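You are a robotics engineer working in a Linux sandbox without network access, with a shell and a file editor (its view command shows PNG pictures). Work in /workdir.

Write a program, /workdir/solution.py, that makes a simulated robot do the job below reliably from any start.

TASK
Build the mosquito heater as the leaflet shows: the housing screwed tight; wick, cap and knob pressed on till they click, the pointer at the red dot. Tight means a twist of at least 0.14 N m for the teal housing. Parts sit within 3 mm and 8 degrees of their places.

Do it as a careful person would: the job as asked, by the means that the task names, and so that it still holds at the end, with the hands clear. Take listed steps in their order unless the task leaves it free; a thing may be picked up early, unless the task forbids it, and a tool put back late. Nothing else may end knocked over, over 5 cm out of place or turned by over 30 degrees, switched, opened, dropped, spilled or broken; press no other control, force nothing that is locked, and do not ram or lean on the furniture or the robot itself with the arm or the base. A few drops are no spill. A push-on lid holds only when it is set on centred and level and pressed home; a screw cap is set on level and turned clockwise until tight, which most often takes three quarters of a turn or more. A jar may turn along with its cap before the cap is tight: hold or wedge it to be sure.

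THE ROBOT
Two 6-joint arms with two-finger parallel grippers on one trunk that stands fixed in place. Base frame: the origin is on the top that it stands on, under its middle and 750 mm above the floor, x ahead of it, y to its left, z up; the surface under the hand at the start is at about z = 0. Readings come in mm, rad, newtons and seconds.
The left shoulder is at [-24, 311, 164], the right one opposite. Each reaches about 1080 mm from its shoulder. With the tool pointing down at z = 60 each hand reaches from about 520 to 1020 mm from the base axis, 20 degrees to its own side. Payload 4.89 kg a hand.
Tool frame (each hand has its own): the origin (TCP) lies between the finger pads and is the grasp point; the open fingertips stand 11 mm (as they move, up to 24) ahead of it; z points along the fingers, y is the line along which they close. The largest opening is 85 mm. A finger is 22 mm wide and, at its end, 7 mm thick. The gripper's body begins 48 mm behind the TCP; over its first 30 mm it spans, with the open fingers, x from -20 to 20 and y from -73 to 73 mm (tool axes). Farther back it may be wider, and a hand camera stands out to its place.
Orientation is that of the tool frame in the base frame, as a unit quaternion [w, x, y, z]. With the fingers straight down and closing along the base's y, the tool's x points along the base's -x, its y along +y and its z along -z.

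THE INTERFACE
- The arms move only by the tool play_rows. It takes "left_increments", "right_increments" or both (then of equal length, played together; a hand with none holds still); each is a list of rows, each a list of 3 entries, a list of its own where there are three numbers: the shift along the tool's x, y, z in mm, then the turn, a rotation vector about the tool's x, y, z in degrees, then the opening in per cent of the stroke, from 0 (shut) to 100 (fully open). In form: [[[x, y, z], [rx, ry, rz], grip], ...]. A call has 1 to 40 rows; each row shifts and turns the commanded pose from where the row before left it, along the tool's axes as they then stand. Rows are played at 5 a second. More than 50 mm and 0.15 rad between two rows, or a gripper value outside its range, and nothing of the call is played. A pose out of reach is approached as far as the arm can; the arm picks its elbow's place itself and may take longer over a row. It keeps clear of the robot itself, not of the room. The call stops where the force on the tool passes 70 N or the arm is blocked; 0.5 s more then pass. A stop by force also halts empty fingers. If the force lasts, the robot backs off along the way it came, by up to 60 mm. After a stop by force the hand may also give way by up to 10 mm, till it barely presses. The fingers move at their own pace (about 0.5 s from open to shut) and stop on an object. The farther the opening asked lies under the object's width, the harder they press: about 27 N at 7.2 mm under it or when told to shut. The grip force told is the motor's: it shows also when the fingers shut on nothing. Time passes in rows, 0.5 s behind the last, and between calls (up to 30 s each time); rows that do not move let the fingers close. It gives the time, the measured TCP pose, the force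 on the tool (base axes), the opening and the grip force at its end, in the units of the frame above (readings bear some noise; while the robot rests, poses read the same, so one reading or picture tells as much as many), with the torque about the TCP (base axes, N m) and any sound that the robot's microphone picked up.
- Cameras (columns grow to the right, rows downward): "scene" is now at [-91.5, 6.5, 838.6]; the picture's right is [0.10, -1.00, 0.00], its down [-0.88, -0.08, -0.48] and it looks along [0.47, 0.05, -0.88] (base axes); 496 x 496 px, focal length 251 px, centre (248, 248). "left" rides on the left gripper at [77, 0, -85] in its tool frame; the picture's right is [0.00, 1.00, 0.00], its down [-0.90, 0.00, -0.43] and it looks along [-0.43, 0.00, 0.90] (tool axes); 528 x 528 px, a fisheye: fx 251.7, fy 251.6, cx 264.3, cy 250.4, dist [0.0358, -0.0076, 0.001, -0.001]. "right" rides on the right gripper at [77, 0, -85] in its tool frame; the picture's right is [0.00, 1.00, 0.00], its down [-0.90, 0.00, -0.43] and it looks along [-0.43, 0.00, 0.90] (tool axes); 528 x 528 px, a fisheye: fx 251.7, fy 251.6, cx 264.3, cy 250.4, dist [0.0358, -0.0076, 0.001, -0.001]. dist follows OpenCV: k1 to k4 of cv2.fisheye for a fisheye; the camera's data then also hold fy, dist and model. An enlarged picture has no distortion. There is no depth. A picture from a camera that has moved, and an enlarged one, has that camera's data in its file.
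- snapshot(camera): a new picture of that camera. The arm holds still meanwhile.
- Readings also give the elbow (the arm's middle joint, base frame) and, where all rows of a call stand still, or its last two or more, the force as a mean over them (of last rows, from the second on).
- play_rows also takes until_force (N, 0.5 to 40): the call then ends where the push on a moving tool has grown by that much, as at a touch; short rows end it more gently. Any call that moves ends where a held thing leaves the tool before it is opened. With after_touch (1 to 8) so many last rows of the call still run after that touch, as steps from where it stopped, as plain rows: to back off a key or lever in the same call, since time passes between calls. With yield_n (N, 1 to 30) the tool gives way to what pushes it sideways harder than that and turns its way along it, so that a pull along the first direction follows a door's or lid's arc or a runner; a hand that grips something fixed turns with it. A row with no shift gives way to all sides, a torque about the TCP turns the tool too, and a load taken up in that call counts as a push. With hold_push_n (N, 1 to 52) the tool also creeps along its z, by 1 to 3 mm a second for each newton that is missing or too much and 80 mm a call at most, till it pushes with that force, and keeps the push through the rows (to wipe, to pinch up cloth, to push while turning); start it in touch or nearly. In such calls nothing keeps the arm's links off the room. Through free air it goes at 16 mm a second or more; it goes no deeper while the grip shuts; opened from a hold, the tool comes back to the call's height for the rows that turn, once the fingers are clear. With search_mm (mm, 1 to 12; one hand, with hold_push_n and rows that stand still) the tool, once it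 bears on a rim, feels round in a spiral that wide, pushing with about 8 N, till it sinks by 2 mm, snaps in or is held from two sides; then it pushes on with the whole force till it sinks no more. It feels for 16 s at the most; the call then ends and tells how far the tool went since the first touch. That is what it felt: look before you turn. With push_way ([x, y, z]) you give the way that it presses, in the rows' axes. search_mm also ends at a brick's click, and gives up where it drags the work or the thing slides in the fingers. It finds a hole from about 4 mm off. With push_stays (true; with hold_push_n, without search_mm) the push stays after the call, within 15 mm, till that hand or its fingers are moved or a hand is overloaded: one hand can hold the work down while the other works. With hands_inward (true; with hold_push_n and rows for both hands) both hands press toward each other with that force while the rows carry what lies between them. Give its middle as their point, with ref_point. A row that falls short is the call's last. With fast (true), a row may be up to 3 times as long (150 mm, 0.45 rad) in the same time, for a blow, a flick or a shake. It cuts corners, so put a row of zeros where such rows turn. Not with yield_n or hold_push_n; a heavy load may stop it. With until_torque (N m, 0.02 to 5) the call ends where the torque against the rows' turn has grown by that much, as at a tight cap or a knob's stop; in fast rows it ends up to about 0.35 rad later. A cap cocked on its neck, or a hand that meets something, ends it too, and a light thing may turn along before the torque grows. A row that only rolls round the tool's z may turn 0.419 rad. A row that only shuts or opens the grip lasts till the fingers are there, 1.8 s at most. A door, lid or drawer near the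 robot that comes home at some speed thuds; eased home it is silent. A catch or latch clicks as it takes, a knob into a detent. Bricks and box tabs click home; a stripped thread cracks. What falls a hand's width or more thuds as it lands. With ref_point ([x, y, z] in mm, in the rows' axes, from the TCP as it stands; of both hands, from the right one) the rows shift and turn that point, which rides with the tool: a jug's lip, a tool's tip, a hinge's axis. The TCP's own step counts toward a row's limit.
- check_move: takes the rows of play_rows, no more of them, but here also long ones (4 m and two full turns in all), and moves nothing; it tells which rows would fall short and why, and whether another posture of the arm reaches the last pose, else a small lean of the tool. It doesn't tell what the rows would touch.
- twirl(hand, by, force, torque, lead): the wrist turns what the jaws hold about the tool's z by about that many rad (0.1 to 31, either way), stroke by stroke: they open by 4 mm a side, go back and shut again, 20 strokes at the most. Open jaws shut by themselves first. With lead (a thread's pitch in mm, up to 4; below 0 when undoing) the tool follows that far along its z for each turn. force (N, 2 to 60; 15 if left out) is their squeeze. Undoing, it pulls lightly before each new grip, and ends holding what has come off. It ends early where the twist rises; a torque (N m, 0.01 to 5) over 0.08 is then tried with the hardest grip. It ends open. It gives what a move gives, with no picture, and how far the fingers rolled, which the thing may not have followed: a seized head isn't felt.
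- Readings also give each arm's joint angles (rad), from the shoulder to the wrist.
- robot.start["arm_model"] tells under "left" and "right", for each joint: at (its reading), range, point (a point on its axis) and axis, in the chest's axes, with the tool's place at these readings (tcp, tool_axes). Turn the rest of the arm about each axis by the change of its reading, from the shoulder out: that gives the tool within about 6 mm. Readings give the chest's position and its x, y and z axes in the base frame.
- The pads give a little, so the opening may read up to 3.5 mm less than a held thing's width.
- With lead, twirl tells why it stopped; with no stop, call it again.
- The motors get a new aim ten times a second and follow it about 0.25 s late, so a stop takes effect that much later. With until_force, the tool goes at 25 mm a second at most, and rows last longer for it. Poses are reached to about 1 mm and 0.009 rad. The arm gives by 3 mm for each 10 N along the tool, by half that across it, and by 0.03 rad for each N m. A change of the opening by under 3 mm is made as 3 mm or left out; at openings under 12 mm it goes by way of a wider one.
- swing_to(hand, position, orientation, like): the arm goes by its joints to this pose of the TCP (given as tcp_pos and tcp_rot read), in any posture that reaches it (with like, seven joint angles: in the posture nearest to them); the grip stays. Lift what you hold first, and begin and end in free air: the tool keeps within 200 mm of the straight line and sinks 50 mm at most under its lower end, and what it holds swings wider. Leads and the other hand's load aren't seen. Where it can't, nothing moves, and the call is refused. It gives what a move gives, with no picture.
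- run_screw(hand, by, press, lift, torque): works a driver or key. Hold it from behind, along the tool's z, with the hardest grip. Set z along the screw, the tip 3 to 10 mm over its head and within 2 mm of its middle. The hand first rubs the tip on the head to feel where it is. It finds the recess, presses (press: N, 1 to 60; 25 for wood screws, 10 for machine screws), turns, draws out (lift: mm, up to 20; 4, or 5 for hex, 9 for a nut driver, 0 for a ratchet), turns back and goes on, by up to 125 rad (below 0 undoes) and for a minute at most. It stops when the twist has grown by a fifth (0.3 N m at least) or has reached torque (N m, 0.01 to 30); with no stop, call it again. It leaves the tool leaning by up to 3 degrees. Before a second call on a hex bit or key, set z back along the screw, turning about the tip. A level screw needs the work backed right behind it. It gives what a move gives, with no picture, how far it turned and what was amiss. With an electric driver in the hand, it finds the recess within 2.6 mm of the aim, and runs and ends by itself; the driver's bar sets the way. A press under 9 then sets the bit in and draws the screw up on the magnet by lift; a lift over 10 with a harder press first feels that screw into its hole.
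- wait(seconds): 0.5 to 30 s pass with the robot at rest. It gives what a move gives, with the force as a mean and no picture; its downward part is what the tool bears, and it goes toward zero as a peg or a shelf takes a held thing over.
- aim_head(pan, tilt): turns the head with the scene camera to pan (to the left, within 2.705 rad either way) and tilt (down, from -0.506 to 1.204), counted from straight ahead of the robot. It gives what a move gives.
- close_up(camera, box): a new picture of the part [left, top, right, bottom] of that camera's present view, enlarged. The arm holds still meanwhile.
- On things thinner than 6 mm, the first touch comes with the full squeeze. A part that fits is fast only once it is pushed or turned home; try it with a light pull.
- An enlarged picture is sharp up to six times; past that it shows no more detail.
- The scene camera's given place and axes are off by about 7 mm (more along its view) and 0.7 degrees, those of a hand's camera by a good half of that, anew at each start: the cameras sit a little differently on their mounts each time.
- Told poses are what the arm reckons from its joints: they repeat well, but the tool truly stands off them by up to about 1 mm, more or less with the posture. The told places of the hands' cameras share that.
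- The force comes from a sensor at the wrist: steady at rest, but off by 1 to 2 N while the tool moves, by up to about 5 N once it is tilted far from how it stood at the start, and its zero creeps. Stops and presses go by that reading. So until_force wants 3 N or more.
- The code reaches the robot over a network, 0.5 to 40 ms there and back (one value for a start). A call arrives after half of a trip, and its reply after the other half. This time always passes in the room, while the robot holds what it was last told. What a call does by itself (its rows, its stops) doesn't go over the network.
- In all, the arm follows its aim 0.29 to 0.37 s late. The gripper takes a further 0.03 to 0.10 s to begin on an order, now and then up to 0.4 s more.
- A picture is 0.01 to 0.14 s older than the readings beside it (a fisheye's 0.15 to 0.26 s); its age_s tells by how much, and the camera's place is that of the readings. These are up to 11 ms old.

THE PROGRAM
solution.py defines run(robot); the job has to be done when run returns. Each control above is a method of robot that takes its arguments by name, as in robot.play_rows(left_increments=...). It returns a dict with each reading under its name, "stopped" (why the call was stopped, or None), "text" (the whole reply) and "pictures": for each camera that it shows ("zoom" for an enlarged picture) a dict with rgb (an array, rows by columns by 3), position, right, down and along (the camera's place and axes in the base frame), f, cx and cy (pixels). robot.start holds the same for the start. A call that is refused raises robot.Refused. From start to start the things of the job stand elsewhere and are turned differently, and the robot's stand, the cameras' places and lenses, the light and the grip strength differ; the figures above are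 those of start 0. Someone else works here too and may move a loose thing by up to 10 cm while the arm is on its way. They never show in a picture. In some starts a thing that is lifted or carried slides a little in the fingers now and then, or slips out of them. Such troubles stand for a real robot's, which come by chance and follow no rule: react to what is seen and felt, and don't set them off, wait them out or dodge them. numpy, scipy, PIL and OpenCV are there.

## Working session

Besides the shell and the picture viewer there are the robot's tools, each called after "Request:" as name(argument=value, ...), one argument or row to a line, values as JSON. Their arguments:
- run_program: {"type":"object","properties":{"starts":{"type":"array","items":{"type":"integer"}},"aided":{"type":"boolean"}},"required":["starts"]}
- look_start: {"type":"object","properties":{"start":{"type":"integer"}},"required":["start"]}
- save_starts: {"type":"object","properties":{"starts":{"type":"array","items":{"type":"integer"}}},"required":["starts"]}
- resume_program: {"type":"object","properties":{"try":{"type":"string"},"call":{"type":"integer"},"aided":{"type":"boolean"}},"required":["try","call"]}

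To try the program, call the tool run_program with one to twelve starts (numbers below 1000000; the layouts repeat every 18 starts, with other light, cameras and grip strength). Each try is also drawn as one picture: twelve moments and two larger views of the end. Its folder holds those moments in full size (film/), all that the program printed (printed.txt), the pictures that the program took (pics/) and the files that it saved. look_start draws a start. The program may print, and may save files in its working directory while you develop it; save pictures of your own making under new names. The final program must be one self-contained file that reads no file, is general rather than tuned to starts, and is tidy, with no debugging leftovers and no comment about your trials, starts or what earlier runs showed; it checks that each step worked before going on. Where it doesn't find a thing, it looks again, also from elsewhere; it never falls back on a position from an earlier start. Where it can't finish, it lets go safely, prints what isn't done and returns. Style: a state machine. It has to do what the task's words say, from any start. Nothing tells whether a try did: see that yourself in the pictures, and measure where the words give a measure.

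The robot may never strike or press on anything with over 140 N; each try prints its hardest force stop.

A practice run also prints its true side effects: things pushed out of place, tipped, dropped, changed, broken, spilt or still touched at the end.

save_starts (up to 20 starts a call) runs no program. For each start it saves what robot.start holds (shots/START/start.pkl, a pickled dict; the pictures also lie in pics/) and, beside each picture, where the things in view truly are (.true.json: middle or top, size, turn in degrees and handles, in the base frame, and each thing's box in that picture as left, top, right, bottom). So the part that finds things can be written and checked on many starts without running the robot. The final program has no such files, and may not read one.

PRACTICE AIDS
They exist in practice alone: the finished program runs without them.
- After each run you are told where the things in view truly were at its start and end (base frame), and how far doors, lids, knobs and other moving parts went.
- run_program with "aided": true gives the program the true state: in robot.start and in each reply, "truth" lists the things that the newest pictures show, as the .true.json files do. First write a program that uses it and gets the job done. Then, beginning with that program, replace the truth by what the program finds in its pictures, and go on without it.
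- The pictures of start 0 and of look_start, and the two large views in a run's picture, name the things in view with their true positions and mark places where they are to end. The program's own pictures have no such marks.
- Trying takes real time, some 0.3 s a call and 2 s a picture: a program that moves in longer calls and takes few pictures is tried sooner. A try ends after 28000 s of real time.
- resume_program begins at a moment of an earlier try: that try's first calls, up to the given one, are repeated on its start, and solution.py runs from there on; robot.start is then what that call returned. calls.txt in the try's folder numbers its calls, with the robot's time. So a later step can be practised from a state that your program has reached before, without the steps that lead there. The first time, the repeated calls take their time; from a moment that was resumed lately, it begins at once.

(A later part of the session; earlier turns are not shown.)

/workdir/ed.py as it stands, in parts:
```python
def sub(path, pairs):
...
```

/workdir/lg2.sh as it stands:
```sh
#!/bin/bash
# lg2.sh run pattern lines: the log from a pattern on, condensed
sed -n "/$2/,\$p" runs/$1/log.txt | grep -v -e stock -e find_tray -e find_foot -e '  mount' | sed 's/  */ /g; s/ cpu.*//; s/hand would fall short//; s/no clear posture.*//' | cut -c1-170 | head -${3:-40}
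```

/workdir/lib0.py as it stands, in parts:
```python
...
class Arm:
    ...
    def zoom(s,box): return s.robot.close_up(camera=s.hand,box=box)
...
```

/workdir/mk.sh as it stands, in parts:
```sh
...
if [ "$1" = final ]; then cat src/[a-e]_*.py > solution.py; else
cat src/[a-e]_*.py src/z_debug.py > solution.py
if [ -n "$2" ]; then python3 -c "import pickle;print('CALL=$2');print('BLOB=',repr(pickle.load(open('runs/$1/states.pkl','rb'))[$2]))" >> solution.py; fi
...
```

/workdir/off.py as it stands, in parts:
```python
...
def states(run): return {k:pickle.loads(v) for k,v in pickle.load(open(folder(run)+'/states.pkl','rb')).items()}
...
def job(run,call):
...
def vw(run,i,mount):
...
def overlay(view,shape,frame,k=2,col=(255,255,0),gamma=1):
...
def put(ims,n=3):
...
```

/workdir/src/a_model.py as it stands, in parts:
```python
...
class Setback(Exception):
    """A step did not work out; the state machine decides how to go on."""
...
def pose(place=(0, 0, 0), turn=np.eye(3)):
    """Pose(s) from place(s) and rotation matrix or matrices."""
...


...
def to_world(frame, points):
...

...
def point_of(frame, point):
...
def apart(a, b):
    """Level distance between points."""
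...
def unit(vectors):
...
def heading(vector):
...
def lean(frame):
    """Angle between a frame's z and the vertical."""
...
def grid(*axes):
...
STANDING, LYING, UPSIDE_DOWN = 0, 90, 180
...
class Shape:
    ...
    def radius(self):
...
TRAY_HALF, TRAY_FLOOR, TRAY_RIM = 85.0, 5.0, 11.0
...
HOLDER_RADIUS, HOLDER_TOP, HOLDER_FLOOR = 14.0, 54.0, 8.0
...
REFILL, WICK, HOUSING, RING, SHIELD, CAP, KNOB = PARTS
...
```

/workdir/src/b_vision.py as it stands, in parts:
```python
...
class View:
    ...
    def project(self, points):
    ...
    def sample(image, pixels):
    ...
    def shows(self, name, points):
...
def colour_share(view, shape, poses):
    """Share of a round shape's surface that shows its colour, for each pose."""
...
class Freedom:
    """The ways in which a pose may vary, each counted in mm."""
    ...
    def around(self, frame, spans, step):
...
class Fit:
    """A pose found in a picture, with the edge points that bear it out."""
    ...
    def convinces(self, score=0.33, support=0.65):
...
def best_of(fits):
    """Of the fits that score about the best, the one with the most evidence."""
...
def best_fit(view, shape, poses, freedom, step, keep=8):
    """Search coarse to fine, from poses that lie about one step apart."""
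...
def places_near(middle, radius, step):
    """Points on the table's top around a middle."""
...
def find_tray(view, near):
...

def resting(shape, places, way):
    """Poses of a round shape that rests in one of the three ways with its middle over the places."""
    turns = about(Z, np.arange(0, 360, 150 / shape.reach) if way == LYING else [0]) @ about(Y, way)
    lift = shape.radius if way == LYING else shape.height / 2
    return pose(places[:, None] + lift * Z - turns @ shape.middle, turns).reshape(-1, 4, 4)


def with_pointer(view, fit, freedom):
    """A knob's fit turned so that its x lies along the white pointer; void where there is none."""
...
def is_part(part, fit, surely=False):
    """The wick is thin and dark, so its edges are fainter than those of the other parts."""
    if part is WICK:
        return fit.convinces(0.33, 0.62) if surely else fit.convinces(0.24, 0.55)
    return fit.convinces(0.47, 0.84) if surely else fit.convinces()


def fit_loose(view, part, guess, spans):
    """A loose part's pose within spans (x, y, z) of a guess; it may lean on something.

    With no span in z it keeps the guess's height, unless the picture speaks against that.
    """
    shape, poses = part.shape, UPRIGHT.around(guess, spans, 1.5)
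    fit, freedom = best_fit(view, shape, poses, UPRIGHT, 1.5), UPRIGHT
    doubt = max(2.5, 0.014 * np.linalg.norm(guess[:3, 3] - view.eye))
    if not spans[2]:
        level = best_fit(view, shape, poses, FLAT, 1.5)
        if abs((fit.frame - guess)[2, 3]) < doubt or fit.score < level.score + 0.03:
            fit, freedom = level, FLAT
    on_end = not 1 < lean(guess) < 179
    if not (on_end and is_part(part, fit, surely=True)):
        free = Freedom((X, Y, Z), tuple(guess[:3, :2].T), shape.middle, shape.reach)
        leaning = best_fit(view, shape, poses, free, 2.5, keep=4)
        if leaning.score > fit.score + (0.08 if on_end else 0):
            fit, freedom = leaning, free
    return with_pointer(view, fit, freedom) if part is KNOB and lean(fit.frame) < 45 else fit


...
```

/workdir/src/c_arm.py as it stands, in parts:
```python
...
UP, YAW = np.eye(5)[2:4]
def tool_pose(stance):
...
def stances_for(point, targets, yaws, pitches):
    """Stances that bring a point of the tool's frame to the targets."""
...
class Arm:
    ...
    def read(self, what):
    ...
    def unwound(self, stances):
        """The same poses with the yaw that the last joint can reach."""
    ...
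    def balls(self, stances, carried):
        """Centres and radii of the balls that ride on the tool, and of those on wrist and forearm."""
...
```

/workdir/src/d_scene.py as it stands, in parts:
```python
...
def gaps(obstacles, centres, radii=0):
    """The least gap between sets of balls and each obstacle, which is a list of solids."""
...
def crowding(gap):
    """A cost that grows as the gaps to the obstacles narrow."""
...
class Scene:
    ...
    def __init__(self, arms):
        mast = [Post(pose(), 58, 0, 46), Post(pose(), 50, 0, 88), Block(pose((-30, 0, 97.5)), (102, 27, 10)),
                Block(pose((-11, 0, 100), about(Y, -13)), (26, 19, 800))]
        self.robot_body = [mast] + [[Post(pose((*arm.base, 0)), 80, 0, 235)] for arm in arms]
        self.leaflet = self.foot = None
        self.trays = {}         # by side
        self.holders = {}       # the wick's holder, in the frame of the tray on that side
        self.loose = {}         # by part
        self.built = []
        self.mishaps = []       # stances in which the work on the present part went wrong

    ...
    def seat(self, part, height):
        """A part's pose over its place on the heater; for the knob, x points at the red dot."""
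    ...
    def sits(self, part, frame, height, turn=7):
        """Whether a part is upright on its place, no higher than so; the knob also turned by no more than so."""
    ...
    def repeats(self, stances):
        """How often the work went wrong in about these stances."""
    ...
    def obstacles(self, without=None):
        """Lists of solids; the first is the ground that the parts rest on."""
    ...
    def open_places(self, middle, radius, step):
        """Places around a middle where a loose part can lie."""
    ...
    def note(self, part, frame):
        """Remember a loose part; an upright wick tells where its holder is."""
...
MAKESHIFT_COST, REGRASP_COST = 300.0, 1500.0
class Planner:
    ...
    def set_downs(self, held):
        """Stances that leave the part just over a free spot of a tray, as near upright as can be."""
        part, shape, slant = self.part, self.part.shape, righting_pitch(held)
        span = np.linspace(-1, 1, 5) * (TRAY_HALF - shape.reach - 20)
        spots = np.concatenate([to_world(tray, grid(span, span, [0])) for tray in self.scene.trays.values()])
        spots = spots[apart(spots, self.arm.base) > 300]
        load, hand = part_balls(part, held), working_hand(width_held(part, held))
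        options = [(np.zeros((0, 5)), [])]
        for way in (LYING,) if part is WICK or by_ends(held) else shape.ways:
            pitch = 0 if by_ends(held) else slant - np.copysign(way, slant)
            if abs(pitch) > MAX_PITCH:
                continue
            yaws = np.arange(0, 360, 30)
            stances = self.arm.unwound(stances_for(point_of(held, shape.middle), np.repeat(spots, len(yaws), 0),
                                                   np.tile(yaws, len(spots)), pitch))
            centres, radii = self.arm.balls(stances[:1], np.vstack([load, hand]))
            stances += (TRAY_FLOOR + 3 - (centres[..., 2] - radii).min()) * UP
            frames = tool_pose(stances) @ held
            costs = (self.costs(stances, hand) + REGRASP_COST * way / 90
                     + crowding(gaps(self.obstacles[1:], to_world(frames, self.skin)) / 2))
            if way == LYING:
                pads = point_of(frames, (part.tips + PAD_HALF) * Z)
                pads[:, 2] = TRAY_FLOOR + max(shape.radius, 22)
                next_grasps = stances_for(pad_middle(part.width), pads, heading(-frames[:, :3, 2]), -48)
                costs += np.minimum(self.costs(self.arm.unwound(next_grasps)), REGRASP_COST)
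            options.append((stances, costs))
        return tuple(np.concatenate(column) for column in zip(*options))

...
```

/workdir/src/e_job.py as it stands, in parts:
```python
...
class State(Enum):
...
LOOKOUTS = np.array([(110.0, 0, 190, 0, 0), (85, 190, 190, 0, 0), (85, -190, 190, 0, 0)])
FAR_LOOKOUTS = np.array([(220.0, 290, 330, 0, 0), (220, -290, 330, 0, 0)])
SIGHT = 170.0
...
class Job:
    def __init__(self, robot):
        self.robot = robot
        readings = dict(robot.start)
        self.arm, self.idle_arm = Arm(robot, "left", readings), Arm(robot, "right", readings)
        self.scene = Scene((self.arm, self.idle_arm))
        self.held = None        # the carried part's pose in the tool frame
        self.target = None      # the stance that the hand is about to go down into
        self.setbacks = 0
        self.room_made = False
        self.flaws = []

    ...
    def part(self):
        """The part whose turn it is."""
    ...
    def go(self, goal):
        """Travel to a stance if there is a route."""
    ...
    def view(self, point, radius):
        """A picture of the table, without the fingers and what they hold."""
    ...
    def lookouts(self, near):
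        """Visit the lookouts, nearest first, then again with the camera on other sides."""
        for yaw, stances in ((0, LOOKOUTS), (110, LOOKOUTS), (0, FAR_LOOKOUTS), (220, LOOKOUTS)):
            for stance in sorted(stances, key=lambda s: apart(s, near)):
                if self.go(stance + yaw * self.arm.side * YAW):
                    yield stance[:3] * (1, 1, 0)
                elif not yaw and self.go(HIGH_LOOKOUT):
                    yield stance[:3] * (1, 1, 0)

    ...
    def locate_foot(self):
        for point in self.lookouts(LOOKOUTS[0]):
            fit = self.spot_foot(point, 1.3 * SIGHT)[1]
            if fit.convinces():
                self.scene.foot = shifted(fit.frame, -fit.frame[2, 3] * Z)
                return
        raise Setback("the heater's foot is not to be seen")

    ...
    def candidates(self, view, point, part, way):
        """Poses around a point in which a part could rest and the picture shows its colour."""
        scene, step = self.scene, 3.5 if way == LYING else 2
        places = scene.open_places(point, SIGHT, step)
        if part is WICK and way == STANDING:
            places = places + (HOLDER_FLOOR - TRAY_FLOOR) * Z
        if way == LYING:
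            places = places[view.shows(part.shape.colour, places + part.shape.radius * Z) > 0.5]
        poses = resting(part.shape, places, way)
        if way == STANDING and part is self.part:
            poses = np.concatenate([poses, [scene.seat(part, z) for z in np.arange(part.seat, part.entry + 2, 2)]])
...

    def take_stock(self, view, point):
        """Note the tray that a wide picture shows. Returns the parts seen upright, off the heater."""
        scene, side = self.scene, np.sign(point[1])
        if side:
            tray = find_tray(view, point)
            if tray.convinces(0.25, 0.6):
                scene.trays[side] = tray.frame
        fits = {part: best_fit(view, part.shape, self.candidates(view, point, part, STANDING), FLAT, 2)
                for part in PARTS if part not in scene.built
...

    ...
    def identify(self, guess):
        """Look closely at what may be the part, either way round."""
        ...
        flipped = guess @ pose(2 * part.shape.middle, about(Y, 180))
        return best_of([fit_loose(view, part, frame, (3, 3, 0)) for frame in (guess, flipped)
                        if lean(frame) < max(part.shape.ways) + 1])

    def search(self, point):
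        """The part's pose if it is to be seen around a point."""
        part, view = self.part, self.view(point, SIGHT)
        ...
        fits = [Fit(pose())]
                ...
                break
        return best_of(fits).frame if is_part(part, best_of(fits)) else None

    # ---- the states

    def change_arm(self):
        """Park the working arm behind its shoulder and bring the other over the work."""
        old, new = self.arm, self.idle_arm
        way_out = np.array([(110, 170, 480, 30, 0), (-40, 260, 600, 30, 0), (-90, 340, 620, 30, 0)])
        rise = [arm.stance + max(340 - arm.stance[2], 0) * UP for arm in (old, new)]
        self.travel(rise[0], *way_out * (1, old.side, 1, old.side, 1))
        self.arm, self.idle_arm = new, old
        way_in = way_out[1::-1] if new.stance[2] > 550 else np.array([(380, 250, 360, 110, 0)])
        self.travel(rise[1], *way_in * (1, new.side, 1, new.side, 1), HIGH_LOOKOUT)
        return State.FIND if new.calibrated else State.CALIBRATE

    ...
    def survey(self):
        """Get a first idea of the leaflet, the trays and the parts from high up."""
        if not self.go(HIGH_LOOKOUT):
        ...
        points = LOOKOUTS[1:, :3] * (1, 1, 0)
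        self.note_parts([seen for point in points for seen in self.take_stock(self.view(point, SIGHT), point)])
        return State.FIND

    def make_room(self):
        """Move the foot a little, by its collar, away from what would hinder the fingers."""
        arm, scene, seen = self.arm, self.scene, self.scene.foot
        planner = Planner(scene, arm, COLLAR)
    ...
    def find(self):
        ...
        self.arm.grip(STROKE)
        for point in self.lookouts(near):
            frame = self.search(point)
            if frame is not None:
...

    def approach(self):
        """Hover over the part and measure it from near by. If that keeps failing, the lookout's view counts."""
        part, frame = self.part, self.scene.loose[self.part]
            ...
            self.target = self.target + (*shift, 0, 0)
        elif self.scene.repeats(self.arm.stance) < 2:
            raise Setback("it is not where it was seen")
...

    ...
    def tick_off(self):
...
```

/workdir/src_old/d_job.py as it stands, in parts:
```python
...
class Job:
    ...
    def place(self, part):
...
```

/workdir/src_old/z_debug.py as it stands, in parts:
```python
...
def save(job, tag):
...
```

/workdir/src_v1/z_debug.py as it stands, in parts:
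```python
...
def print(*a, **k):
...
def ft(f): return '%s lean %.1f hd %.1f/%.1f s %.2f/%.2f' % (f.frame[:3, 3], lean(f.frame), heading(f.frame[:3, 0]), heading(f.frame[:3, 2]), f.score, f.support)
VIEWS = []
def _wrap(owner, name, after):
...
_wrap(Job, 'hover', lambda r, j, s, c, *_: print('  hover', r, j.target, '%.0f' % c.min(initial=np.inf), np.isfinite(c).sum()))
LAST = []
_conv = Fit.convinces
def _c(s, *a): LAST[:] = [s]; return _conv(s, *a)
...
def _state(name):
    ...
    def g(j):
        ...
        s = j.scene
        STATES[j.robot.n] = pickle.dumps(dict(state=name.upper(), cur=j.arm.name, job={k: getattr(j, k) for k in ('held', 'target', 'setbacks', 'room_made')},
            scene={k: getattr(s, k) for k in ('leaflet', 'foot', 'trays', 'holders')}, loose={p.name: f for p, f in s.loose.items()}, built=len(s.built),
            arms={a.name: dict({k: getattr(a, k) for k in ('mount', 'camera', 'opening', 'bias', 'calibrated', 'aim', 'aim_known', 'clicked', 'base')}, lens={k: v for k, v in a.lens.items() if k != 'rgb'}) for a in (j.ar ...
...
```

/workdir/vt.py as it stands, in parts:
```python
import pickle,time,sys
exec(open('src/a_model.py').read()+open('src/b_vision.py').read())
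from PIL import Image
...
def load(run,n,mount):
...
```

View /workdir/start0/pics/000_scene.png

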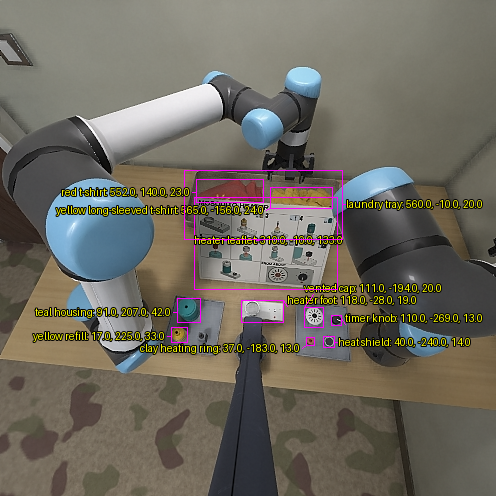

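```bash
cd /workdir && python3 - <<'E'
import json,glob
for s in range(18):
    seen={}
    for f in glob.glob(f'shots/{s}/**/*.true.json',recursive=True):
        d=json.load(open(f))
        for t in (d if isinstance(d,list) else d.get('things',d)):
            if isinstance(t,dict): seen[t.get('name')]=t
    print(s,[(n[:16],[round(x) for x in t['centre'][:2]],round(t['yaw'])) for n,t in seen.items() if not any(k in n for k in('refill','wick','housing','ring','shield','cap','knob'))])
E
cat > /tmp/t2.py <<'E'
exec(open('off.py').read())
for d in sorted(glob.glob('runs/02[78]*')):
    r=d[5:]; s=states(r); d=s[sorted(s)[6]]['scene']
    print(r,'leaf',d['leaflet'][:2,3],{k:t[:2,3].round() for k,t in d['trays'].items()},d['foot'][:2,3],round(heading(d['foot'][:3,0])))
E
python3 /tmp/t2.py; ./lg2.sh 028_start6 SET_DOWN 40;  ./lg2.sh 028_start1 SET_DOWN 60
```

```text
027_start218 leaf [211.17  -9.74] {np.float64(1.0): array([ 71., 191.]), np.float64(-1.0): array([  80., -212.])} [138.77  50.28] -96
027_start221 leaf [213.74  -8.96] {np.float64(1.0): array([ 66., 203.]), np.float64(-1.0): array([  51., -233.])} [135.83  34.99] -90
027_start226 leaf [210.29  -9.93] {np.float64(1.0): array([ 92., 201.]), np.float64(-1.0): array([  87., -206.])} [134.18  22.81] -90
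027_start227 leaf [214.2  -10.91] {np.float64(1.0): array([ 84., 200.]), np.float64(-1.0): array([  47., -191.])} [136.01  20.21] -87
027_start234 leaf [212.71 -11.7 ] {np.float64(1.0): array([ 56., 187.]), np.float64(-1.0): array([  76., -225.])} [136.89   4.07] -90
027_start235 leaf [212.8  -10.05] {np.float64(1.0): array([ 61., 207.]), np.float64(-1.0): array([  75., -195.])} [134.63  46.71] -96
027_start237 leaf [214.31 -10.86] {np.float64(1.0): array([ 46., 175.]), np.float64(-1.0): array([  98., -228.])} [138.    -3.09] -95
027_start239 leaf [213.17 -10.84] {np.float64(1.0): array([ 68., 201.]), np.float64(-1.0): array([  50., -235.])} [136.29  25.85] -89
027_start241 leaf [214.21  -3.21] {np.float64(1.0): array([ 42., 197.]), np.float64(-1.0): array([  57., -200.])} [126.27  24.74] -89
027_start243 leaf [214.82 -10.18] {np.float64(1.0): array([ 69., 199.]), np.float64(-1.0): array([  78., -194.])} [133.48  15.26] -100
027_start248 leaf [212.8  -10.26] {np.float64(1.0): array([ 95., 225.]), np.float64(-1.0): array([  39., -212.])} [141.13  49.27] -94
028_start0 leaf [213.04  -9.47] {np.float64(1.0): array([ 57., 189.]), np.float64(-1.0): array([  76., -219.])} [134.52   6.55] -90
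028_start1 leaf [210.3   -8.85] {np.float64(1.0): array([ 58., 208.]), np.float64(-1.0): array([  73., -194.])} [131.87  48.47] -96
028_start3 leaf [214.84  -9.89] {np.float64(1.0): array([ 46., 175.]), np.float64(-1.0): array([  99., -227.])} [138.    -2.16] -95
028_start4 leaf [213.17  -0.69] {np.float64(1.0): array([ 43., 218.]), np.float64(-1.0): array([  93., -215.])} [137.66  11.23] -105
028_start6 leaf [212.13  -2.6 ] {np.float64(1.0): array([ 70., 223.]), np.float64(-1.0): array([  72., -203.])} [125.18   9.82] -90
028_start7 leaf [212.27 -11.22] {np.float64(1.0): array([ 39., 196.]), np.float64(-1.0): array([  53., -201.])} [123.03  23.75] -89
028_start8 leaf [213.23  -8.06] {np.float64(1.0): array([113., 209.]), np.float64(-1.0): array([  50., -218.])} [129.53   3.38] -89
028_start9 leaf [213.    -8.57] {np.float64(1.0): array([ 63., 201.]), np.float64(-1.0): array([  77., -193.])} [131.43  15.94] -100
SET_DOWN refill right call 81 t 146
 hover False [75.77 37.31 41.71 30. 16. ] 1385 1
refill, set_down: there is no room to set it down
RECOVER refill right call 81 t 146
CARRY refill right call 82 t 181
 v21 held [11.5 0.17 55.87] d [-0.19 -0.11 0.05] tilt 15.5 s 0.59/0.87 at [ 69.88 -29.45 116.11]
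 hover True [145.8 6.15 82.91 15. 15.55] 60 21
 v22 foot True [142.03 4.96 0. ] lean 0.0 hd -90.4/0.0 s 0.54/0.86
INSERT refill right call 86 t 185
 v23 held [11.5 0.14 55.87] d [-0. -0.03 0. ] tilt 15.5 s 0.54/0.84 at [-0.16 0.09 67.21]
 v24 foot True [141.99 4.9 0. ] lean 0.0 hd -90.3/0.0 s 0.57/0.89
 v25 held [11.44 0.19 55.88] d [-0.06 0.05 0.01] tilt 15.5 s 0.55/0.87 at [ 0.44 0.19 45.31]
 #93 r [144.9, 7.1, 87.8] F [0.1, -0.3, -0.5] Tz -0.04 w 40.0 37.4 4.0 stopped in row 10 (right hand): touch
 #94 r [144.9, 7.3, 81.4] F [-0.3, -0.1, 1.0] Tz 0.0 w 40.0 37.2 4.0 stopped in row 7 (right hand): touch
 lowered True [-0.1 -0.18 24.48] hd 165.1
INSPECT refill right call 94 t 197
 v26 loose refill [142.65 4.95 23.69] lean 0.0 hd 179.7/0.0 s 0.64/0.93
FIND wick right call 97 t 201
 v28 loose wick [ 26.12 187.21 8. ] lean 0.0 hd 0.0/0.0 s 0.44/0.79
APPROACH wick right call 102 t 205
 hover True [ 26.12 187.21 89.42 0. 0. ] 17 94
 v29 loose wick [ 26.28 186.99 8. ] lean 0.0 hd 0.0/0.0 s 0.38/0.74
GRASP wick right call 106 t 211
 hover True [ 30.61 133.52 58.02 -51. -62.34] 539 1
DROP wick 90 [ 53.89 104.77 7.5 ] from 30
wick, carry: left by the test hook
RECOVER wick right call 116 t 234
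FIND wick right call 118 t 237
 v31 loose wick [66.33 92.32 3. ] lean 0.0 hd 0.0/0.0 s 0.12/0.36
 v32 loose wick [72.54 76.39 2.82] lean 84.5 hd 129.7/129.5 s 0.55/0.95
 v32 loose wick [ 22.33 135.24 1. ] lean 85.8 hd 130.5/-49.1 s 0.26/0.61
APPROACH wick right call 124 t 244
 hover True [ 48.87 105.13 26.52 -50.51 -30. ] 6803 10
 v33 loose wick [72.74 75.56 2.9 ] lean 84.4 hd 129.8/129.6 s 0.40/0.88
GRASP wick right call 128 t 258
CARRY wick right call 132 t 266
 v34 held [21.62 0.78 38.75] d [ 1.02 0.53 -0.49] tilt 54.3 s 0.36/0.78 at [ 69.76 -69.37 23.44]
 hover False [ 49.02 104.25 26.63 -50.51 -30. ] inf 0
SET_DOWN wick right call 133 t 266
 hover False [ 49.02 104.25 26.63 -50.51 -30. ] inf 0
SET_DOWN wick right call 91 t 160
 hover True [ 22.72 250.52 33.38 -60. 4.46] 3211 10
 #94 r [24.1, 248.8, 33.2] F [0.1, 0.0, 2.0] Tz 0.01 w 6.7 25.6 4.0 stopped in row 15 (right hand): touch
RECOVER wick right call 96 t 172
FIND wick right call 98 t 176
 v27 loose wick [ 32.03 181.54 8. ] lean 0.0 hd 0.0/0.0 s 0.16/0.39
 v28 loose wick [ 44.9 147.46 19.06] lean 94.0 hd -111.2/69.4 s 0.28/0.38
 v28 loose wick [ 71.6 223.45 15.26] lean 89.6 hd 63.2/-110.9 s 0.07/0.12
 v30 loose wick [ 36.33 152.26 8. ] lean 0.0 hd 0.0/0.0 s 0.19/0.35
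 v31 loose wick [ 33.89 -132.13 11.71] lean 91.7 hd 148.4/-30.6 s 0.27/0.46
 v31 loose wick [ 101.34 -173.8 12.5 ] lean 90.0 hd 147.8/147.8 s 0.04/0.12
 v33 loose wick [ 159.3 -225.1 3. ] lean 0.0 hd 0.0/0.0 s 0.13/0.48
 v34 loose wick [ -5.39 -192.33 16.29] lean 92.3 hd 86.9/-94.1 s 0.29/0.64
 v34 loose wick [ -11.85 -272.98 11.75] lean 87.8 hd -93.0/86.0 s 0.12/0.59
APPROACH wick right call 114 t 204
CHANGE_ARM wick right call 114 t 204
CALIBRATE wick left call 116 t 226
FIND wick left call 131 t 248
 v41 loose wick [ 68.76 -166.6 8. ] lean 0.0 hd 0.0/0.0 s 0.18/0.27
 v42 loose wick [ 122.78 -256.38 12.5 ] lean 90.0 hd 101.1/101.1 s 0.26/0.46
 v42 loose wick [ 106.01 -177.92 13.97] lean 88.4 hd 95.0/-83.7 s 0.12/0.29
 v44 loose wick [ 37.25 150.5 8. ] lean 0.0 hd 0.0/0.0 s 0.17/0.34
 v45 loose wick [ 38.89 -127.3 12.5 ] lean 90.0 hd -33.9/-33.9 s 0.26/0.34
 v45 loose wick [ 111.42 -173.63 14.15] lean 95.6 hd 145.4/147.5 s 0.04/0.11
 v47 loose wick [ 56.61 212.09 8. ] lean 0.0 hd 0.0/0.0 s 0.21/0.47
 v48 loose wick [ 55.65 191.82 5.54] lean 84.7 hd 120.4/119.3 s 0.60/0.94
 v48 loose wick [ 18.53 257.3 9.7 ] lean 87.8 hd 120.3/-59.7 s 0.25/0.58
APPROACH wick left call 147 t 282
CHANGE_ARM wick left call 147 t 282
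FIND wick right call 149 t 302
 v50 loose wick [207.69 196.26 3. ] lean 0.0 hd 0.0/0.0 s 0.19/0.34
 v51 loose wick [ 44.39 147.4 18.78] lean 94.3 hd -111.1/68.9 s 0.27/0.41
 v51 loose wick [ 73.43 222.63 18.53] lean 89.6 hd 63.9/-113.1 s 0.06/0.13
 v53 loose wick [ 36.07 152.26 8. ] lean 0.0 hd 0.0/0.0 s 0.19/0.38
 v54 loose wick [ 33.24 -133.42 10.36] lean 91.7 hd 148.7/-30.4 s 0.29/0.44
 v54 loose wick [ 103.68 -169.3 11.18] lean 86.5 hd -30.6/151.3 s 0.06/0.15
 v56 loose wick [ 159.84 -226.12 3. ] lean 0.0 hd 0.0/0.0 s 0.13/0.49
 v57 loose wick [ -4.52 -194.3 18.24] lean 95.1 hd 85.1/-95.7 s 0.30/0.66
 v57 loose wick [ -11.7 -272.98 12.34] lean 86.9 hd -94.0/85.5 s 0.13/0.65
APPROACH wick right call 165 t 325
CHANGE_ARM wick right call 165 t 325
FIND wick left call 167 t 344
 v59 loose wick [ 68.79 -165.92 8. ] lean 0.0 hd 0.0/0.0 s 0.18/0.32
 v60 loose wick [ 125.46 -255.95 12.92] lean 89.7 hd 100.5/102.7 s 0.25/0.44
 v60 loose wick [ 106.37 -177.74 14.49] lean 88.4 hd 96.3/-83.8 s 0.13/0.30
 v62 loose wick [ 37.02 150.8 8. ] lean 0.0 hd 0.0/0.0 s 0.18/0.31
 v63 loose wick [ 32.99 -135.7 9.95] lean 92.1 hd 147.6/-30.9 s 0.26/0.41
 v63 loose wick [ 92.56 -191.69 9.11] lean 84.8 hd -34.9/144.3 s 0.21/0.44
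 v65 loose wick [ 56.36 212.17 8. ] lean 0.0 hd 0.0/0.0 s 0.20/0.45
 v66 loose wick [ 55.91 191.67 6.22] lean 84.9 hd 119.5/119.3 s 0.62/0.94
 v66 loose wick [ 16.99 259.51 7.73] lean 89.5 hd 120.0/-60.0 s 0.25/0.60
APPROACH wick left call 183 t 371
CHANGE_ARM wick left call 183 t 371
FIND wick right call 185 t 387
 v68 loose wick [ 31.86 181.19 8. ] lean 0.0 hd 0.0/0.0 s 0.16/0.37
 v69 loose wick [-18.65 239.96 12.5 ] lean 90.0 hd -79.7/-79.7 s 0.15/0.30
 v69 loose wick [ 1.32 162.42 14.78] lean 91.2 hd 100.4/99.9 s 0.08/0.28
 v71 loose wick [ 35.99 152.52 8. ] lean 0.0 hd 0.0/0.0 s 0.19/0.34
 v72 loose wick [ 34.1 -131.99 11.81] lean 91.4 hd 149.5/-30.5 s 0.27/0.42
 v72 loose wick [ 101.55 -173.36 11.89] lean 85.8 hd -26.6/155.0 s 0.08/0.22Traceback (most recent call last):
  File "<stdin>", line 8, in <module>
KeyError: 'yaw'
```

```bash
cd /workdir && python3 - <<'E'
import json,glob
for s in range(18):
    seen={}
    for f in glob.glob(f'shots/{s}/**/*.true.json',recursive=True):
        d=json.load(open(f))
        for t in (d if isinstance(d,list) else d.get('things',d)):
            if isinstance(t,dict): seen[t.get('name')]=t
    print(s,[(n[:16],[round(x) for x in t['centre'][:2]],[round(x) for x in t.get('size',[])]) for n,t in seen.items() if 'centre' in t and not any(k in n for k in('refill','wick','housing','ring','shield','cap','knob','foot'))])
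E
python3 - <<'E'
import glob
from PIL import Image
ims=[]
for d in sorted(glob.glob('/workdir/runs/027*'))[:6]:
    ps=sorted(glob.glob(d+'/pics/*zoom.png'),key=lambda p:int(p.split('/')[-1].split('_')[0]))
    ims+=[Image.open(p).resize((264,264)) for p in ps[5:8]]
im=Image.new('RGB',(6*264,3*264))
for k,i in enumerate(ims): im.paste(i,(k//3*264,k%3*264))
im.save('/tmp/m.png')
E
```

```text
0 [('folded teal t-sh', [314, -593], [215, 244, 21]), ('heater leaflet', [310, -10], [420, 193, 265]), ('yellow long-slee', [565, -156], []), ('laundry tray', [560, -10], [620, 275, 40]), ('red t-shirt', [552, 140], [])]
1 [('laundry tray', [560, -10], [620, 275, 40]), ('red t-shirt', [552, 140], []), ('yellow long-slee', [565, -156], []), ('heater leaflet', [310, -10], [420, 193, 265]), ('folded teal t-sh', [314, -593], [215, 244, 21]), ('heater parts tra', [75, -199], [170, 170, 11])]
2 [('laundry tray', [560, -10], [620, 275, 40]), ('red t-shirt', [552, 140], []), ('yellow long-slee', [565, -156], []), ('heater leaflet', [310, -10], [420, 193, 265]), ('folded teal t-sh', [313, -593], [215, 244, 21])]
3 [('heater leaflet', [310, -10], [420, 193, 265]), ('laundry tray', [560, -10], [620, 275, 40]), ('yellow long-slee', [565, -156], []), ('red t-shirt', [552, 140], []), ('folded teal t-sh', [314, -593], [215, 244, 21])]
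4 [('heater leaflet', [309, -1], [420, 193, 265]), ('yellow long-slee', [565, -156], []), ('laundry tray', [560, -10], [620, 275, 40]), ('red t-shirt', [552, 140], [])]
5 [('heater leaflet', [310, -10], [420, 193, 265]), ('laundry tray', [560, -10], [620, 275, 40]), ('folded teal t-sh', [314, -593], [215, 244, 21]), ('yellow long-slee', [565, -156], []), ('red t-shirt', [552, 140], [])]
6 [('heater leaflet', [309, -1], [420, 193, 265]), ('laundry tray', [560, -10], [620, 275, 40]), ('yellow long-slee', [565, -156], []), ('red t-shirt', [552, 140], [])]
7 [('folded teal t-sh', [314, -593], [215, 244, 21]), ('heater leaflet', [310, -10], [420, 193, 265]), ('laundry tray', [560, -10], [620, 275, 40]), ('yellow long-slee', [565, -156], []), ('red t-shirt', [552, 140], [])]
8 [('heater leaflet', [310, -10], [420, 193, 265]), ('laundry tray', [560, -10], [620, 275, 40]), ('yellow long-slee', [565, -156], []), ('folded teal t-sh', [314, -593], [215, 244, 21]), ('red t-shirt', [552, 140], [])]
9 [('laundry tray', [560, -10], [620, 275, 40]), ('yellow long-slee', [565, -156], []), ('red t-shirt', [552, 140], []), ('heater leaflet', [310, -10], [420, 193, 265]), ('folded teal t-sh', [314, -593], [215, 244, 21]), ('heater parts tra', [76, -195], [170, 170, 11])]
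10 [('yellow long-slee', [565, -156], []), ('red t-shirt', [552, 140], []), ('laundry tray', [560, -10], [620, 275, 40]), ('heater leaflet', [311, -8], [420, 193, 265]), ('folded teal t-sh', [314, -593], [215, 244, 21])]
11 [('folded teal t-sh', [314, -593], [215, 244, 21]), ('laundry tray', [560, -10], [620, 275, 40]), ('red t-shirt', [552, 140], []), ('yellow long-slee', [565, -156], []), ('heater leaflet', [310, -10], [420, 193, 265])]
12 [('laundry tray', [560, -10], [620, 275, 40]), ('red t-shirt', [552, 140], []), ('yellow long-slee', [565, -156], []), ('heater leaflet', [310, -10], [420, 193, 265]), ('folded teal t-sh', [313, -593], [215, 244, 21])]
13 [('heater leaflet', [310, -10], [420, 193, 265]), ('yellow long-slee', [565, -156], []), ('folded teal t-sh', [314, -593], [215, 244, 21]), ('laundry tray', [560, -10], [620, 275, 40]), ('red t-shirt', [552, 140], [])]
14 [('red t-shirt', [552, 140], []), ('laundry tray', [560, -10], [620, 275, 40]), ('yellow long-slee', [565, -156], []), ('heater leaflet', [309, -10], [420, 193, 265]), ('folded teal t-sh', [314, -593], [215, 244, 21])]
15 [('heater leaflet', [310, -10], [420, 193, 265]), ('laundry tray', [560, -10], [620, 275, 40]), ('yellow long-slee', [565, -156], []), ('folded teal t-sh', [314, -593], [215, 244, 21]), ('red t-shirt', [552, 140], [])]
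16 [('laundry tray', [560, -10], [620, 275, 40]), ('yellow long-slee', [565, -156], []), ('red t-shirt', [552, 140], []), ('heater leaflet', [310, -10], [420, 193, 265]), ('folded teal t-sh', [314, -593], [215, 244, 21])]
17 [('folded teal t-sh', [314, -593], [215, 244, 21]), ('heater leaflet', [310, -10], [420, 193, 265]), ('laundry tray', [560, -10], [620, 275, 40]), ('yellow long-slee', [565, -156], []), ('red t-shirt', [552, 140], [])]
```

View /tmp/m.png

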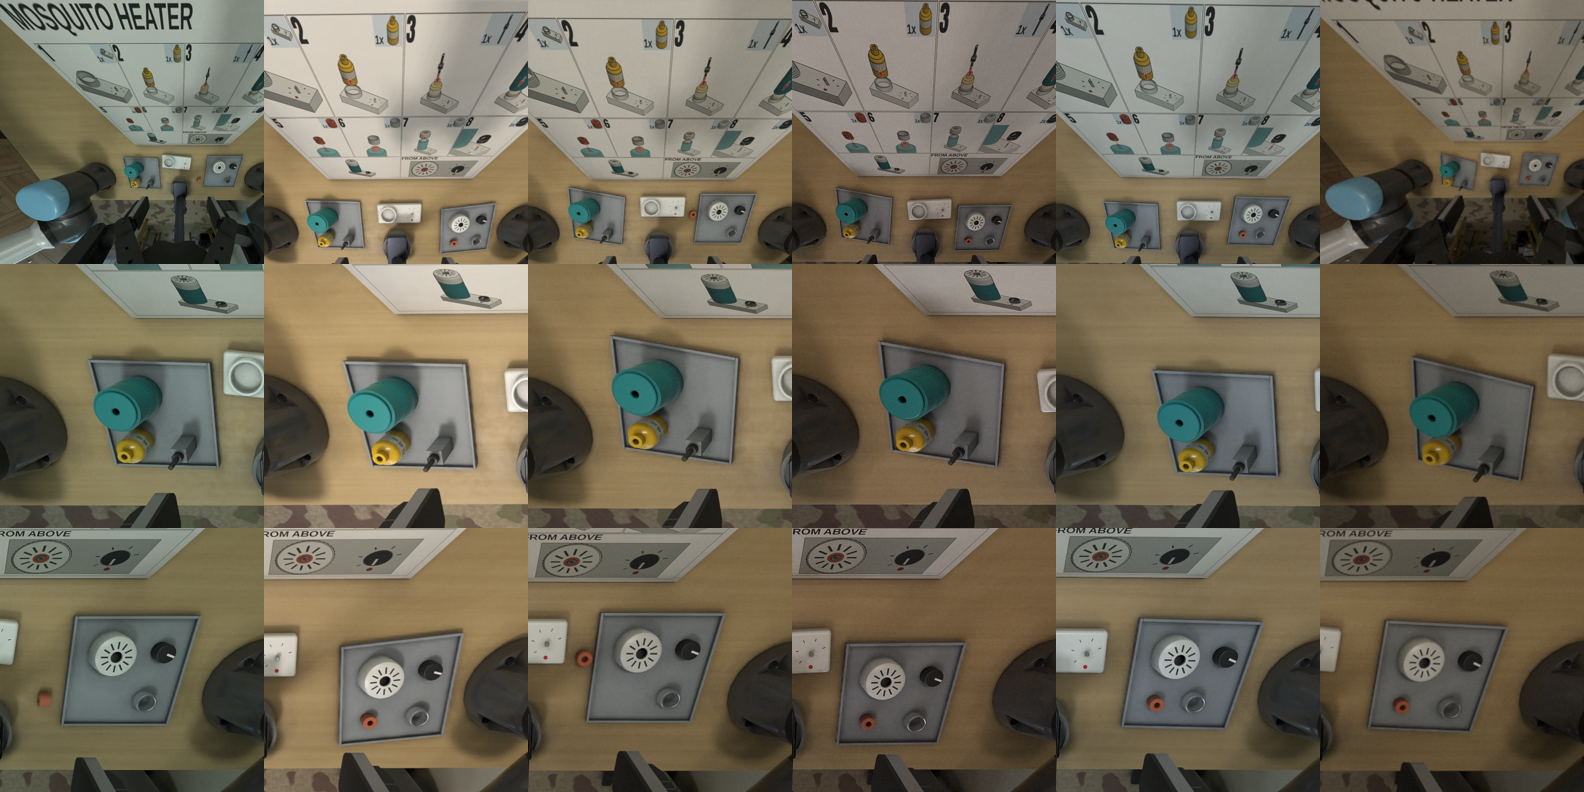

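```bash
cd /workdir && rm -rf src_v2 && cp -r src src_v2 && cat > /tmp/e1.py <<'E'
from ed import sub
sub('src/b_vision.py',[
('''def resting(shape, places, way):''','''def bare(view, places, radius):
    """Which places lie in the picture with no edge within a radius."""
    pixels = view.project(places[:, None] + places_near(0 * X, radius, 3))
    edges = np.linalg.norm(view.sample(view.edges(3), pixels), axis=-1)
    return (view.sample(view.free, pixels).min(1) > 0.9) & (edges.max(1) < 0.35)


def resting(shape, places, way):'''),
('''    if part is WICK:
        return fit.convinces(0.33, 0.62) if surely else fit.convinces(0.24, 0.55)
    return fit.convinces(0.47, 0.84) if surely else fit.convinces()
''','''    if surely:
        return fit.convinces(0.33, 0.62) if part is WICK and lean(fit.frame) < 10 else fit.convinces(0.47, 0.84)
    return fit.convinces(0.24, 0.55) if part is WICK else fit.convinces()
'''),
('''def fit_loose(view, part, guess, spans):
    """A loose part's pose within spans (x, y, z) of a guess; it may lean on something.
''','''def fit_loose(view, part, guess, spans, propped=0):
    """A loose part's pose within spans (x, y, z) of a guess; an end of it may be propped up by so much.
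'''),
('''        leaning = best_fit(view, shape, poses, free, 2.5, keep=4)
''','''        if propped:
            poses = free.around(guess, (*spans[:2], 2.5, propped, propped), 2.5)
        leaning = best_fit(view, shape, poses, free, 2.5, keep=4)
'''),
('''    return with_pointer(view, fit, freedom) if part is KNOB and lean(fit.frame) < 45 else fit
''','''    top_shows = unit(view.eye - fit.frame[:3, 3]) @ fit.frame[:3, 2] > 0.45
    return with_pointer(view, fit, freedom) if part is KNOB and top_shows else fit
'''),
])
sub('src/d_scene.py',[
('''        self.loose = {}         # by part
''','''        self.spots = {}         # places of bare table, by side
        self.loose = {}         # by part
'''),
('''        """Stances that leave the part just over a free spot of a tray, as near upright as can be."""''',
 '''        """Stances that leave the part just over a free spot, as near upright as can be, and rather on a tray."""'''),
('''        spots = np.concatenate([to_world(tray, grid(span, span, [0])) for tray in self.scene.trays.values()])
        spots = spots[apart(spots, self.arm.base) > 300]
''','''        spots = np.concatenate([*(to_world(tray, grid(span, span, [TRAY_FLOOR])) for tray in self.scene.trays.values()),
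                                *self.scene.spots.values()])
        spots = np.repeat(spots[apart(spots, self.arm.base) > 300], 12, 0)
        yaws, floors = np.resize(np.arange(0, 360, 30), len(spots)), spots[:, 2]
'''),
(('''            yaws = np.arange(0, 360, 30)
            stances = self.arm.unwound(stances_for(point_of(held, shape.middle), np.repeat''','''            if way == LYING:'''),
'''            stances = self.arm.unwound(stances_for(point_of(held, shape.middle), spots, yaws, pitch))
            centres, radii = self.arm.balls(stances[:1], np.vstack([load, hand]))
            stances += (floors[0] + 3 - (centres[..., 2] - radii).min()) * UP
            frames = tool_pose(stances) @ held
            costs = (self.costs(stances, hand) + REGRASP_COST * way / 90 + MAKESHIFT_COST * (floors == 0)
                     + crowding(gaps(self.obstacles[1:], to_world(frames, self.skin)) / 2))
'''),
('''                pads[:, 2] = TRAY_FLOOR + max(shape.radius, 22)''','''                pads[:, 2] = floors + max(shape.radius, 22)'''),
])
sub('src/e_job.py',[
('''        self.setbacks = 0
        self.room_made = False
''','''        self.sure = False       # whether the part was seen beyond doubt from the lookout
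        self.setbacks = 0
        self.room_made = False
'''),
('''        """Visit the lookouts, nearest first, then again with the camera on other sides."""
''','''        """Visit the lookouts, nearest first, then again with the camera on other sides."""
        if apart(LOOKOUTS, near).min() > 0.75 * SIGHT and self.go(np.r_[near[:2], LOOKOUTS[0, 2:]]):
            yield near * (1, 1, 0)
'''),
('''        for point in self.lookouts(LOOKOUTS[0]):''','''        for point in self.lookouts(LOOKOUTS[0, :3]):'''),
(('''        scene, step = self.scene, 3.5 if way == LYING else 2''','''    def take_stock('''),
'''        scene, shape = self.scene, part.shape
        places = scene.open_places(point, SIGHT, 3.5 if way == LYING else 2)
        if part is WICK and way == STANDING:
            places = places + (HOLDER_FLOOR - TRAY_FLOOR) * Z
        labelled = part is REFILL and way == LYING      # the label hides much of its colour
        if way == LYING:
            probes = places_near(0 * X, shape.radius * labelled, 10) + shape.radius * Z
            places = places[view.shows(shape.colour, places[:, None] + probes).max(1) > 0.5]
        poses = resting(shape, places, way)
        if way == STANDING and part is self.part:
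            poses = np.concatenate([poses, [scene.seat(part, z) for z in np.arange(part.seat, part.entry + 2, 2)]])
        return poses[colour_share(view, shape, poses) > (0.17 if labelled else 0.5)] if len(poses) else poses

'''),
('''        if side:
            tray = find_tray(view, point)
            if tray.convinces(0.25, 0.6):
                scene.trays[side] = tray.frame
''','''        if side and apart(LOOKOUTS, point).min() == 0:
            tray = find_tray(view, point)
            if tray.convinces(0.25, 0.6):
                scene.trays[side] = tray.frame
'''),
('''fit_loose(view, part, frame, (3, 3, 0)) for frame''','''fit_loose(view, part, frame, (3, 3, 0), propped=8) for frame'''),
('''        """The part's pose if it is to be seen around a point."""''','''        """The best fit of the part around a point."""'''),
('''        return best_of(fits).frame if is_part(part, best_of(fits)) else None
''','''        return best_of(fits)

    def hunt(self, near):
        """The part's pose. After a setback, a doubtful sighting counts only if no lookout has a better one."""
        best = Fit(pose())
        for point in self.lookouts(near):
            best = max(best, self.search(point), key=lambda fit: (is_part(self.part, fit), fit.score))
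            self.sure = is_part(self.part, best, surely=True)
            if self.sure or (is_part(self.part, best) and not self.setbacks):
                break
        if not is_part(self.part, best):
            raise Setback("it is not to be seen")
        return best.frame
'''),
('''        """Get a first idea of the leaflet, the trays and the parts from high up."""''','''        """Get a first idea of the leaflet, the trays, the parts and the bare table from high up."""'''),
('''self.view(point, SIGHT), point)])
        return State.FIND
''','''self.view(point, SIGHT), point)])
        for point in FAR_LOOKOUTS[:, :3] * (1, 1, 0):
            places = self.scene.open_places(point, 70, 35)
            self.scene.spots[np.sign(point[1])] = places[bare(self.view(point, SIGHT), places, 50)]
        return State.FIND
'''),
(('''        for point in self.lookouts(near):
            frame = self.search(point)''','''    def approach('''),
'''        frame = self.hunt(near)
        middle = point_of(frame, part.shape.middle)
        scene.loose = {other: place for other, place in scene.loose.items()
                       if apart(place[:3, 3], middle) > other.shape.radius}
        scene.note(part, frame)
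        home = not part.fastening and scene.sits(part, frame, part.seat + 2.2)
        return self.tick_off() if home else State.APPROACH

'''),
('''If that keeps failing, the lookout's view counts.''','''If that keeps failing, a sure sighting counts.'''),
('''        elif self.scene.repeats(self.arm.stance) < 2:''','''        elif self.scene.repeats(self.arm.stance) < 2 or not self.sure:'''),
])
sub('src/z_debug.py',[("'setbacks', 'room_made')","'setbacks', 'room_made', 'sure')"),("'trays', 'holders')","'trays', 'holders', 'spots')"),
("LAST = []\n","_wrap(G, 'bare', lambda r, v, p, *_: print('  v%d bare' % len(VIEWS), p[r][:, :2].tolist()))\nLAST = []\n")])
E
python3 /tmp/e1.py 2>&1 || PYTHONPATH=. python3 /tmp/e1.py; cat > /tmp/t1.py <<'E'
exec(open('off.py').read())
R='028_start7'
jl=job(R,425); jr=job(R,449)
ims=[]
for j,w,i in ((jl,102,104),(jl,106,108),(jr,110,112),(jr,115,117)):
    wide=vw(R,w,j.arm.mount); v=vw(R,i,j.arm.mount); j.close_view=lambda *a: v
    fits=[]
    for way in KNOB.shape.ways:
        t=time.time()
        poses=j.candidates(wide,np.array([85,-190,0.]),KNOB,way)
        fr=Freedom((X,Y),(Z,) if way==LYING else (),KNOB.shape.middle,KNOB.shape.reach)
        r=best_fit(wide,KNOB.shape,poses,fr,3.5 if way==LYING else 2)
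        f=j.identify(r.frame); fits.append(f); print(i,way,ft(r),'->',ft(f),'%.0f'%f.evidence,'%.1f'%(time.time()-t))
    ims.append(overlay(v,KNOB.shape,best_of(fits).frame,1,gamma=.6)); print(ft(best_of(fits)))
put(ims,2)
E
python3 /tmp/t1.py
```

```text
104 0 [ 104.04 -103.43    0.  ] lean 0.0 hd 0.0/0.0 s 0.60/0.93 -> [ 106.05 -106.76   21.14] lean 174.8 hd -179.4/87.1 s 0.48/0.82 21 0.8
104 90 [101.48 -99.67  13.85] lean 90.0 hd -62.1/-62.1 s 0.45/0.79 -> [ 108.29 -111.09   16.53] lean 113.0 hd 120.3/120.4 s 0.38/0.69 13 1.4
104 180 [ 104.34 -104.27   16.  ] lean 180.0 hd 180.0/0.0 s 0.53/0.81 -> [ 107.03 -107.42   17.78] lean 166.6 hd 179.9/124.5 s 0.47/0.76 20 0.4
[ 106.05 -106.76   21.14] lean 174.8 hd -179.4/87.1 s 0.48/0.82
108 0 [ 104.38 -103.34    0.  ] lean 0.0 hd 0.0/0.0 s 0.58/0.93 -> [ 106.06 -106.46   21.13] lean 174.9 hd -179.4/82.4 s 0.51/0.78 23 0.7
108 90 [101.47 -99.37  13.85] lean 90.0 hd -60.9/-60.9 s 0.46/0.81 -> [ 108.41 -109.72   19.25] lean 127.5 hd 123.8/124.2 s 0.41/0.65 16 1.3
108 180 [ 104.78 -104.16   16.  ] lean 180.0 hd 180.0/0.0 s 0.53/0.80 -> [ 105.57 -104.92   16.  ] lean 180.0 hd 180.0/0.0 s 0.38/0.71 14 0.4
[ 106.06 -106.46   21.13] lean 174.9 hd -179.4/82.4 s 0.51/0.78
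112 0 [ 101.1 -107.2    0. ] lean 0.0 hd 0.0/0.0 s 0.41/0.73 -> [ 103.84 -104.7    16.  ] lean 180.0 hd 180.0/0.0 s 0.32/0.63 9 0.6
112 90 [  99.62 -110.45   13.85] lean 90.0 hd 53.6/53.6 s 0.50/0.86 -> [107.42 -99.93  10.59] lean 66.2 hd 53.6/-126.4 s 0.50/0.88 17 1.6
112 180 [ 103.25 -104.99   16.  ] lean 180.0 hd 180.0/0.0 s 0.41/0.71 -> [ 100.05 -109.16   -0.2 ] lean 17.1 hd 53.5/84.5 s 0.34/0.70 12 0.5
[107.42 -99.93  10.59] lean 66.2 hd 53.6/-126.4 s 0.50/0.88
117 0 [ 101.5  -106.32    0.  ] lean 0.0 hd 0.0/0.0 s 0.40/0.76 -> [  99.51 -109.53   -1.53] lean 17.3 hd 49.9/91.0 s 0.32/0.75 10 0.7
117 90 [  99.65 -110.08   13.85] lean 90.0 hd 53.2/53.2 s 0.51/0.84 -> [ 106.59 -100.67    9.92] lean 62.5 hd 53.6/-126.5 s 0.49/1.00 17 1.5
117 180 [ 103.04 -104.97   16.  ] lean 180.0 hd 180.0/0.0 s 0.42/0.73 -> [ 103.34 -105.11   16.  ] lean 180.0 hd 180.0/0.0 s 0.30/0.68 7 0.5
[ 106.59 -100.67    9.92] lean 62.5 hd 53.6/-126.5 s 0.49/1.00
```

```bash
cd /workdir && sed -i 's/(3, 3, 0), propped=8) for frame/(3, 3, 0), propped=1.3 * part.shape.radius) for frame/' src/e_job.py && python3 /tmp/t1.py
```

```text
104 0 [ 104.04 -103.43    0.  ] lean 0.0 hd 0.0/0.0 s 0.60/0.93 -> [ 106.05 -106.76   21.14] lean 174.8 hd -179.4/87.1 s 0.48/0.82 21 0.8
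104 90 [101.48 -99.67  13.85] lean 90.0 hd -62.1/-62.1 s 0.45/0.79 -> [ 100.4  -108.49   11.82] lean 45.1 hd 171.9/22.8 s 0.37/0.77 14 1.3
104 180 [ 104.34 -104.27   16.  ] lean 180.0 hd 180.0/0.0 s 0.53/0.81 -> [ 101.32 -111.     18.35] lean 117.0 hd 163.4/55.4 s 0.59/0.96 30 0.5
[ 101.32 -111.     18.35] lean 117.0 hd 163.4/55.4 s 0.59/0.96
108 0 [ 104.38 -103.34    0.  ] lean 0.0 hd 0.0/0.0 s 0.58/0.93 -> [ 106.06 -106.46   21.13] lean 174.9 hd -179.4/82.4 s 0.51/0.78 23 0.8
108 90 [101.47 -99.37  13.85] lean 90.0 hd -60.9/-60.9 s 0.46/0.81 -> [109.05 -99.79  11.28] lean 62.9 hd 154.2/-125.7 s 0.72/0.98 42 1.5
108 180 [ 104.78 -104.16   16.  ] lean 180.0 hd 180.0/0.0 s 0.53/0.80 -> [ 101.5  -110.82   18.59] lean 117.0 hd 163.8/54.5 s 0.59/0.95 29 0.6
[109.05 -99.79  11.28] lean 62.9 hd 154.2/-125.7 s 0.72/0.98
112 0 [ 101.1 -107.2    0. ] lean 0.0 hd 0.0/0.0 s 0.41/0.73 -> [  98.25 -111.16   17.43] lean 113.8 hd 162.1/54.4 s 0.48/0.84 21 0.8
112 90 [  99.62 -110.45   13.85] lean 90.0 hd 53.6/53.6 s 0.50/0.86 -> [ 106.25 -101.14    8.59] lean 61.9 hd 52.8/-126.1 s 0.51/1.00 18 1.8
112 180 [ 103.25 -104.99   16.  ] lean 180.0 hd 180.0/0.0 s 0.41/0.71 -> [ 106.24 -101.17    8.53] lean 61.9 hd -15.3/-126.1 s 0.52/0.98 18 0.6
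[  98.25 -111.16   17.43] lean 113.8 hd 162.1/54.4 s 0.48/0.84
117 0 [ 101.5  -106.32    0.  ] lean 0.0 hd 0.0/0.0 s 0.40/0.76 -> [  97.61 -112.41   13.77] lean 105.4 hd 157.6/52.3 s 0.53/0.98 19 0.7
117 90 [  99.65 -110.08   13.85] lean 90.0 hd 53.2/53.2 s 0.51/0.84 -> [ 107.03 -100.14   10.23] lean 65.0 hd 53.8/-126.2 s 0.48/0.89 16 1.6
117 180 [ 103.04 -104.97   16.  ] lean 180.0 hd 180.0/0.0 s 0.42/0.73 -> [ 106.13 -101.07    8.55] lean 62.0 hd -15.3/-126.3 s 0.51/0.98 18 0.5
[  97.61 -112.41   13.77] lean 105.4 hd 157.6/52.3 s 0.53/0.98
```

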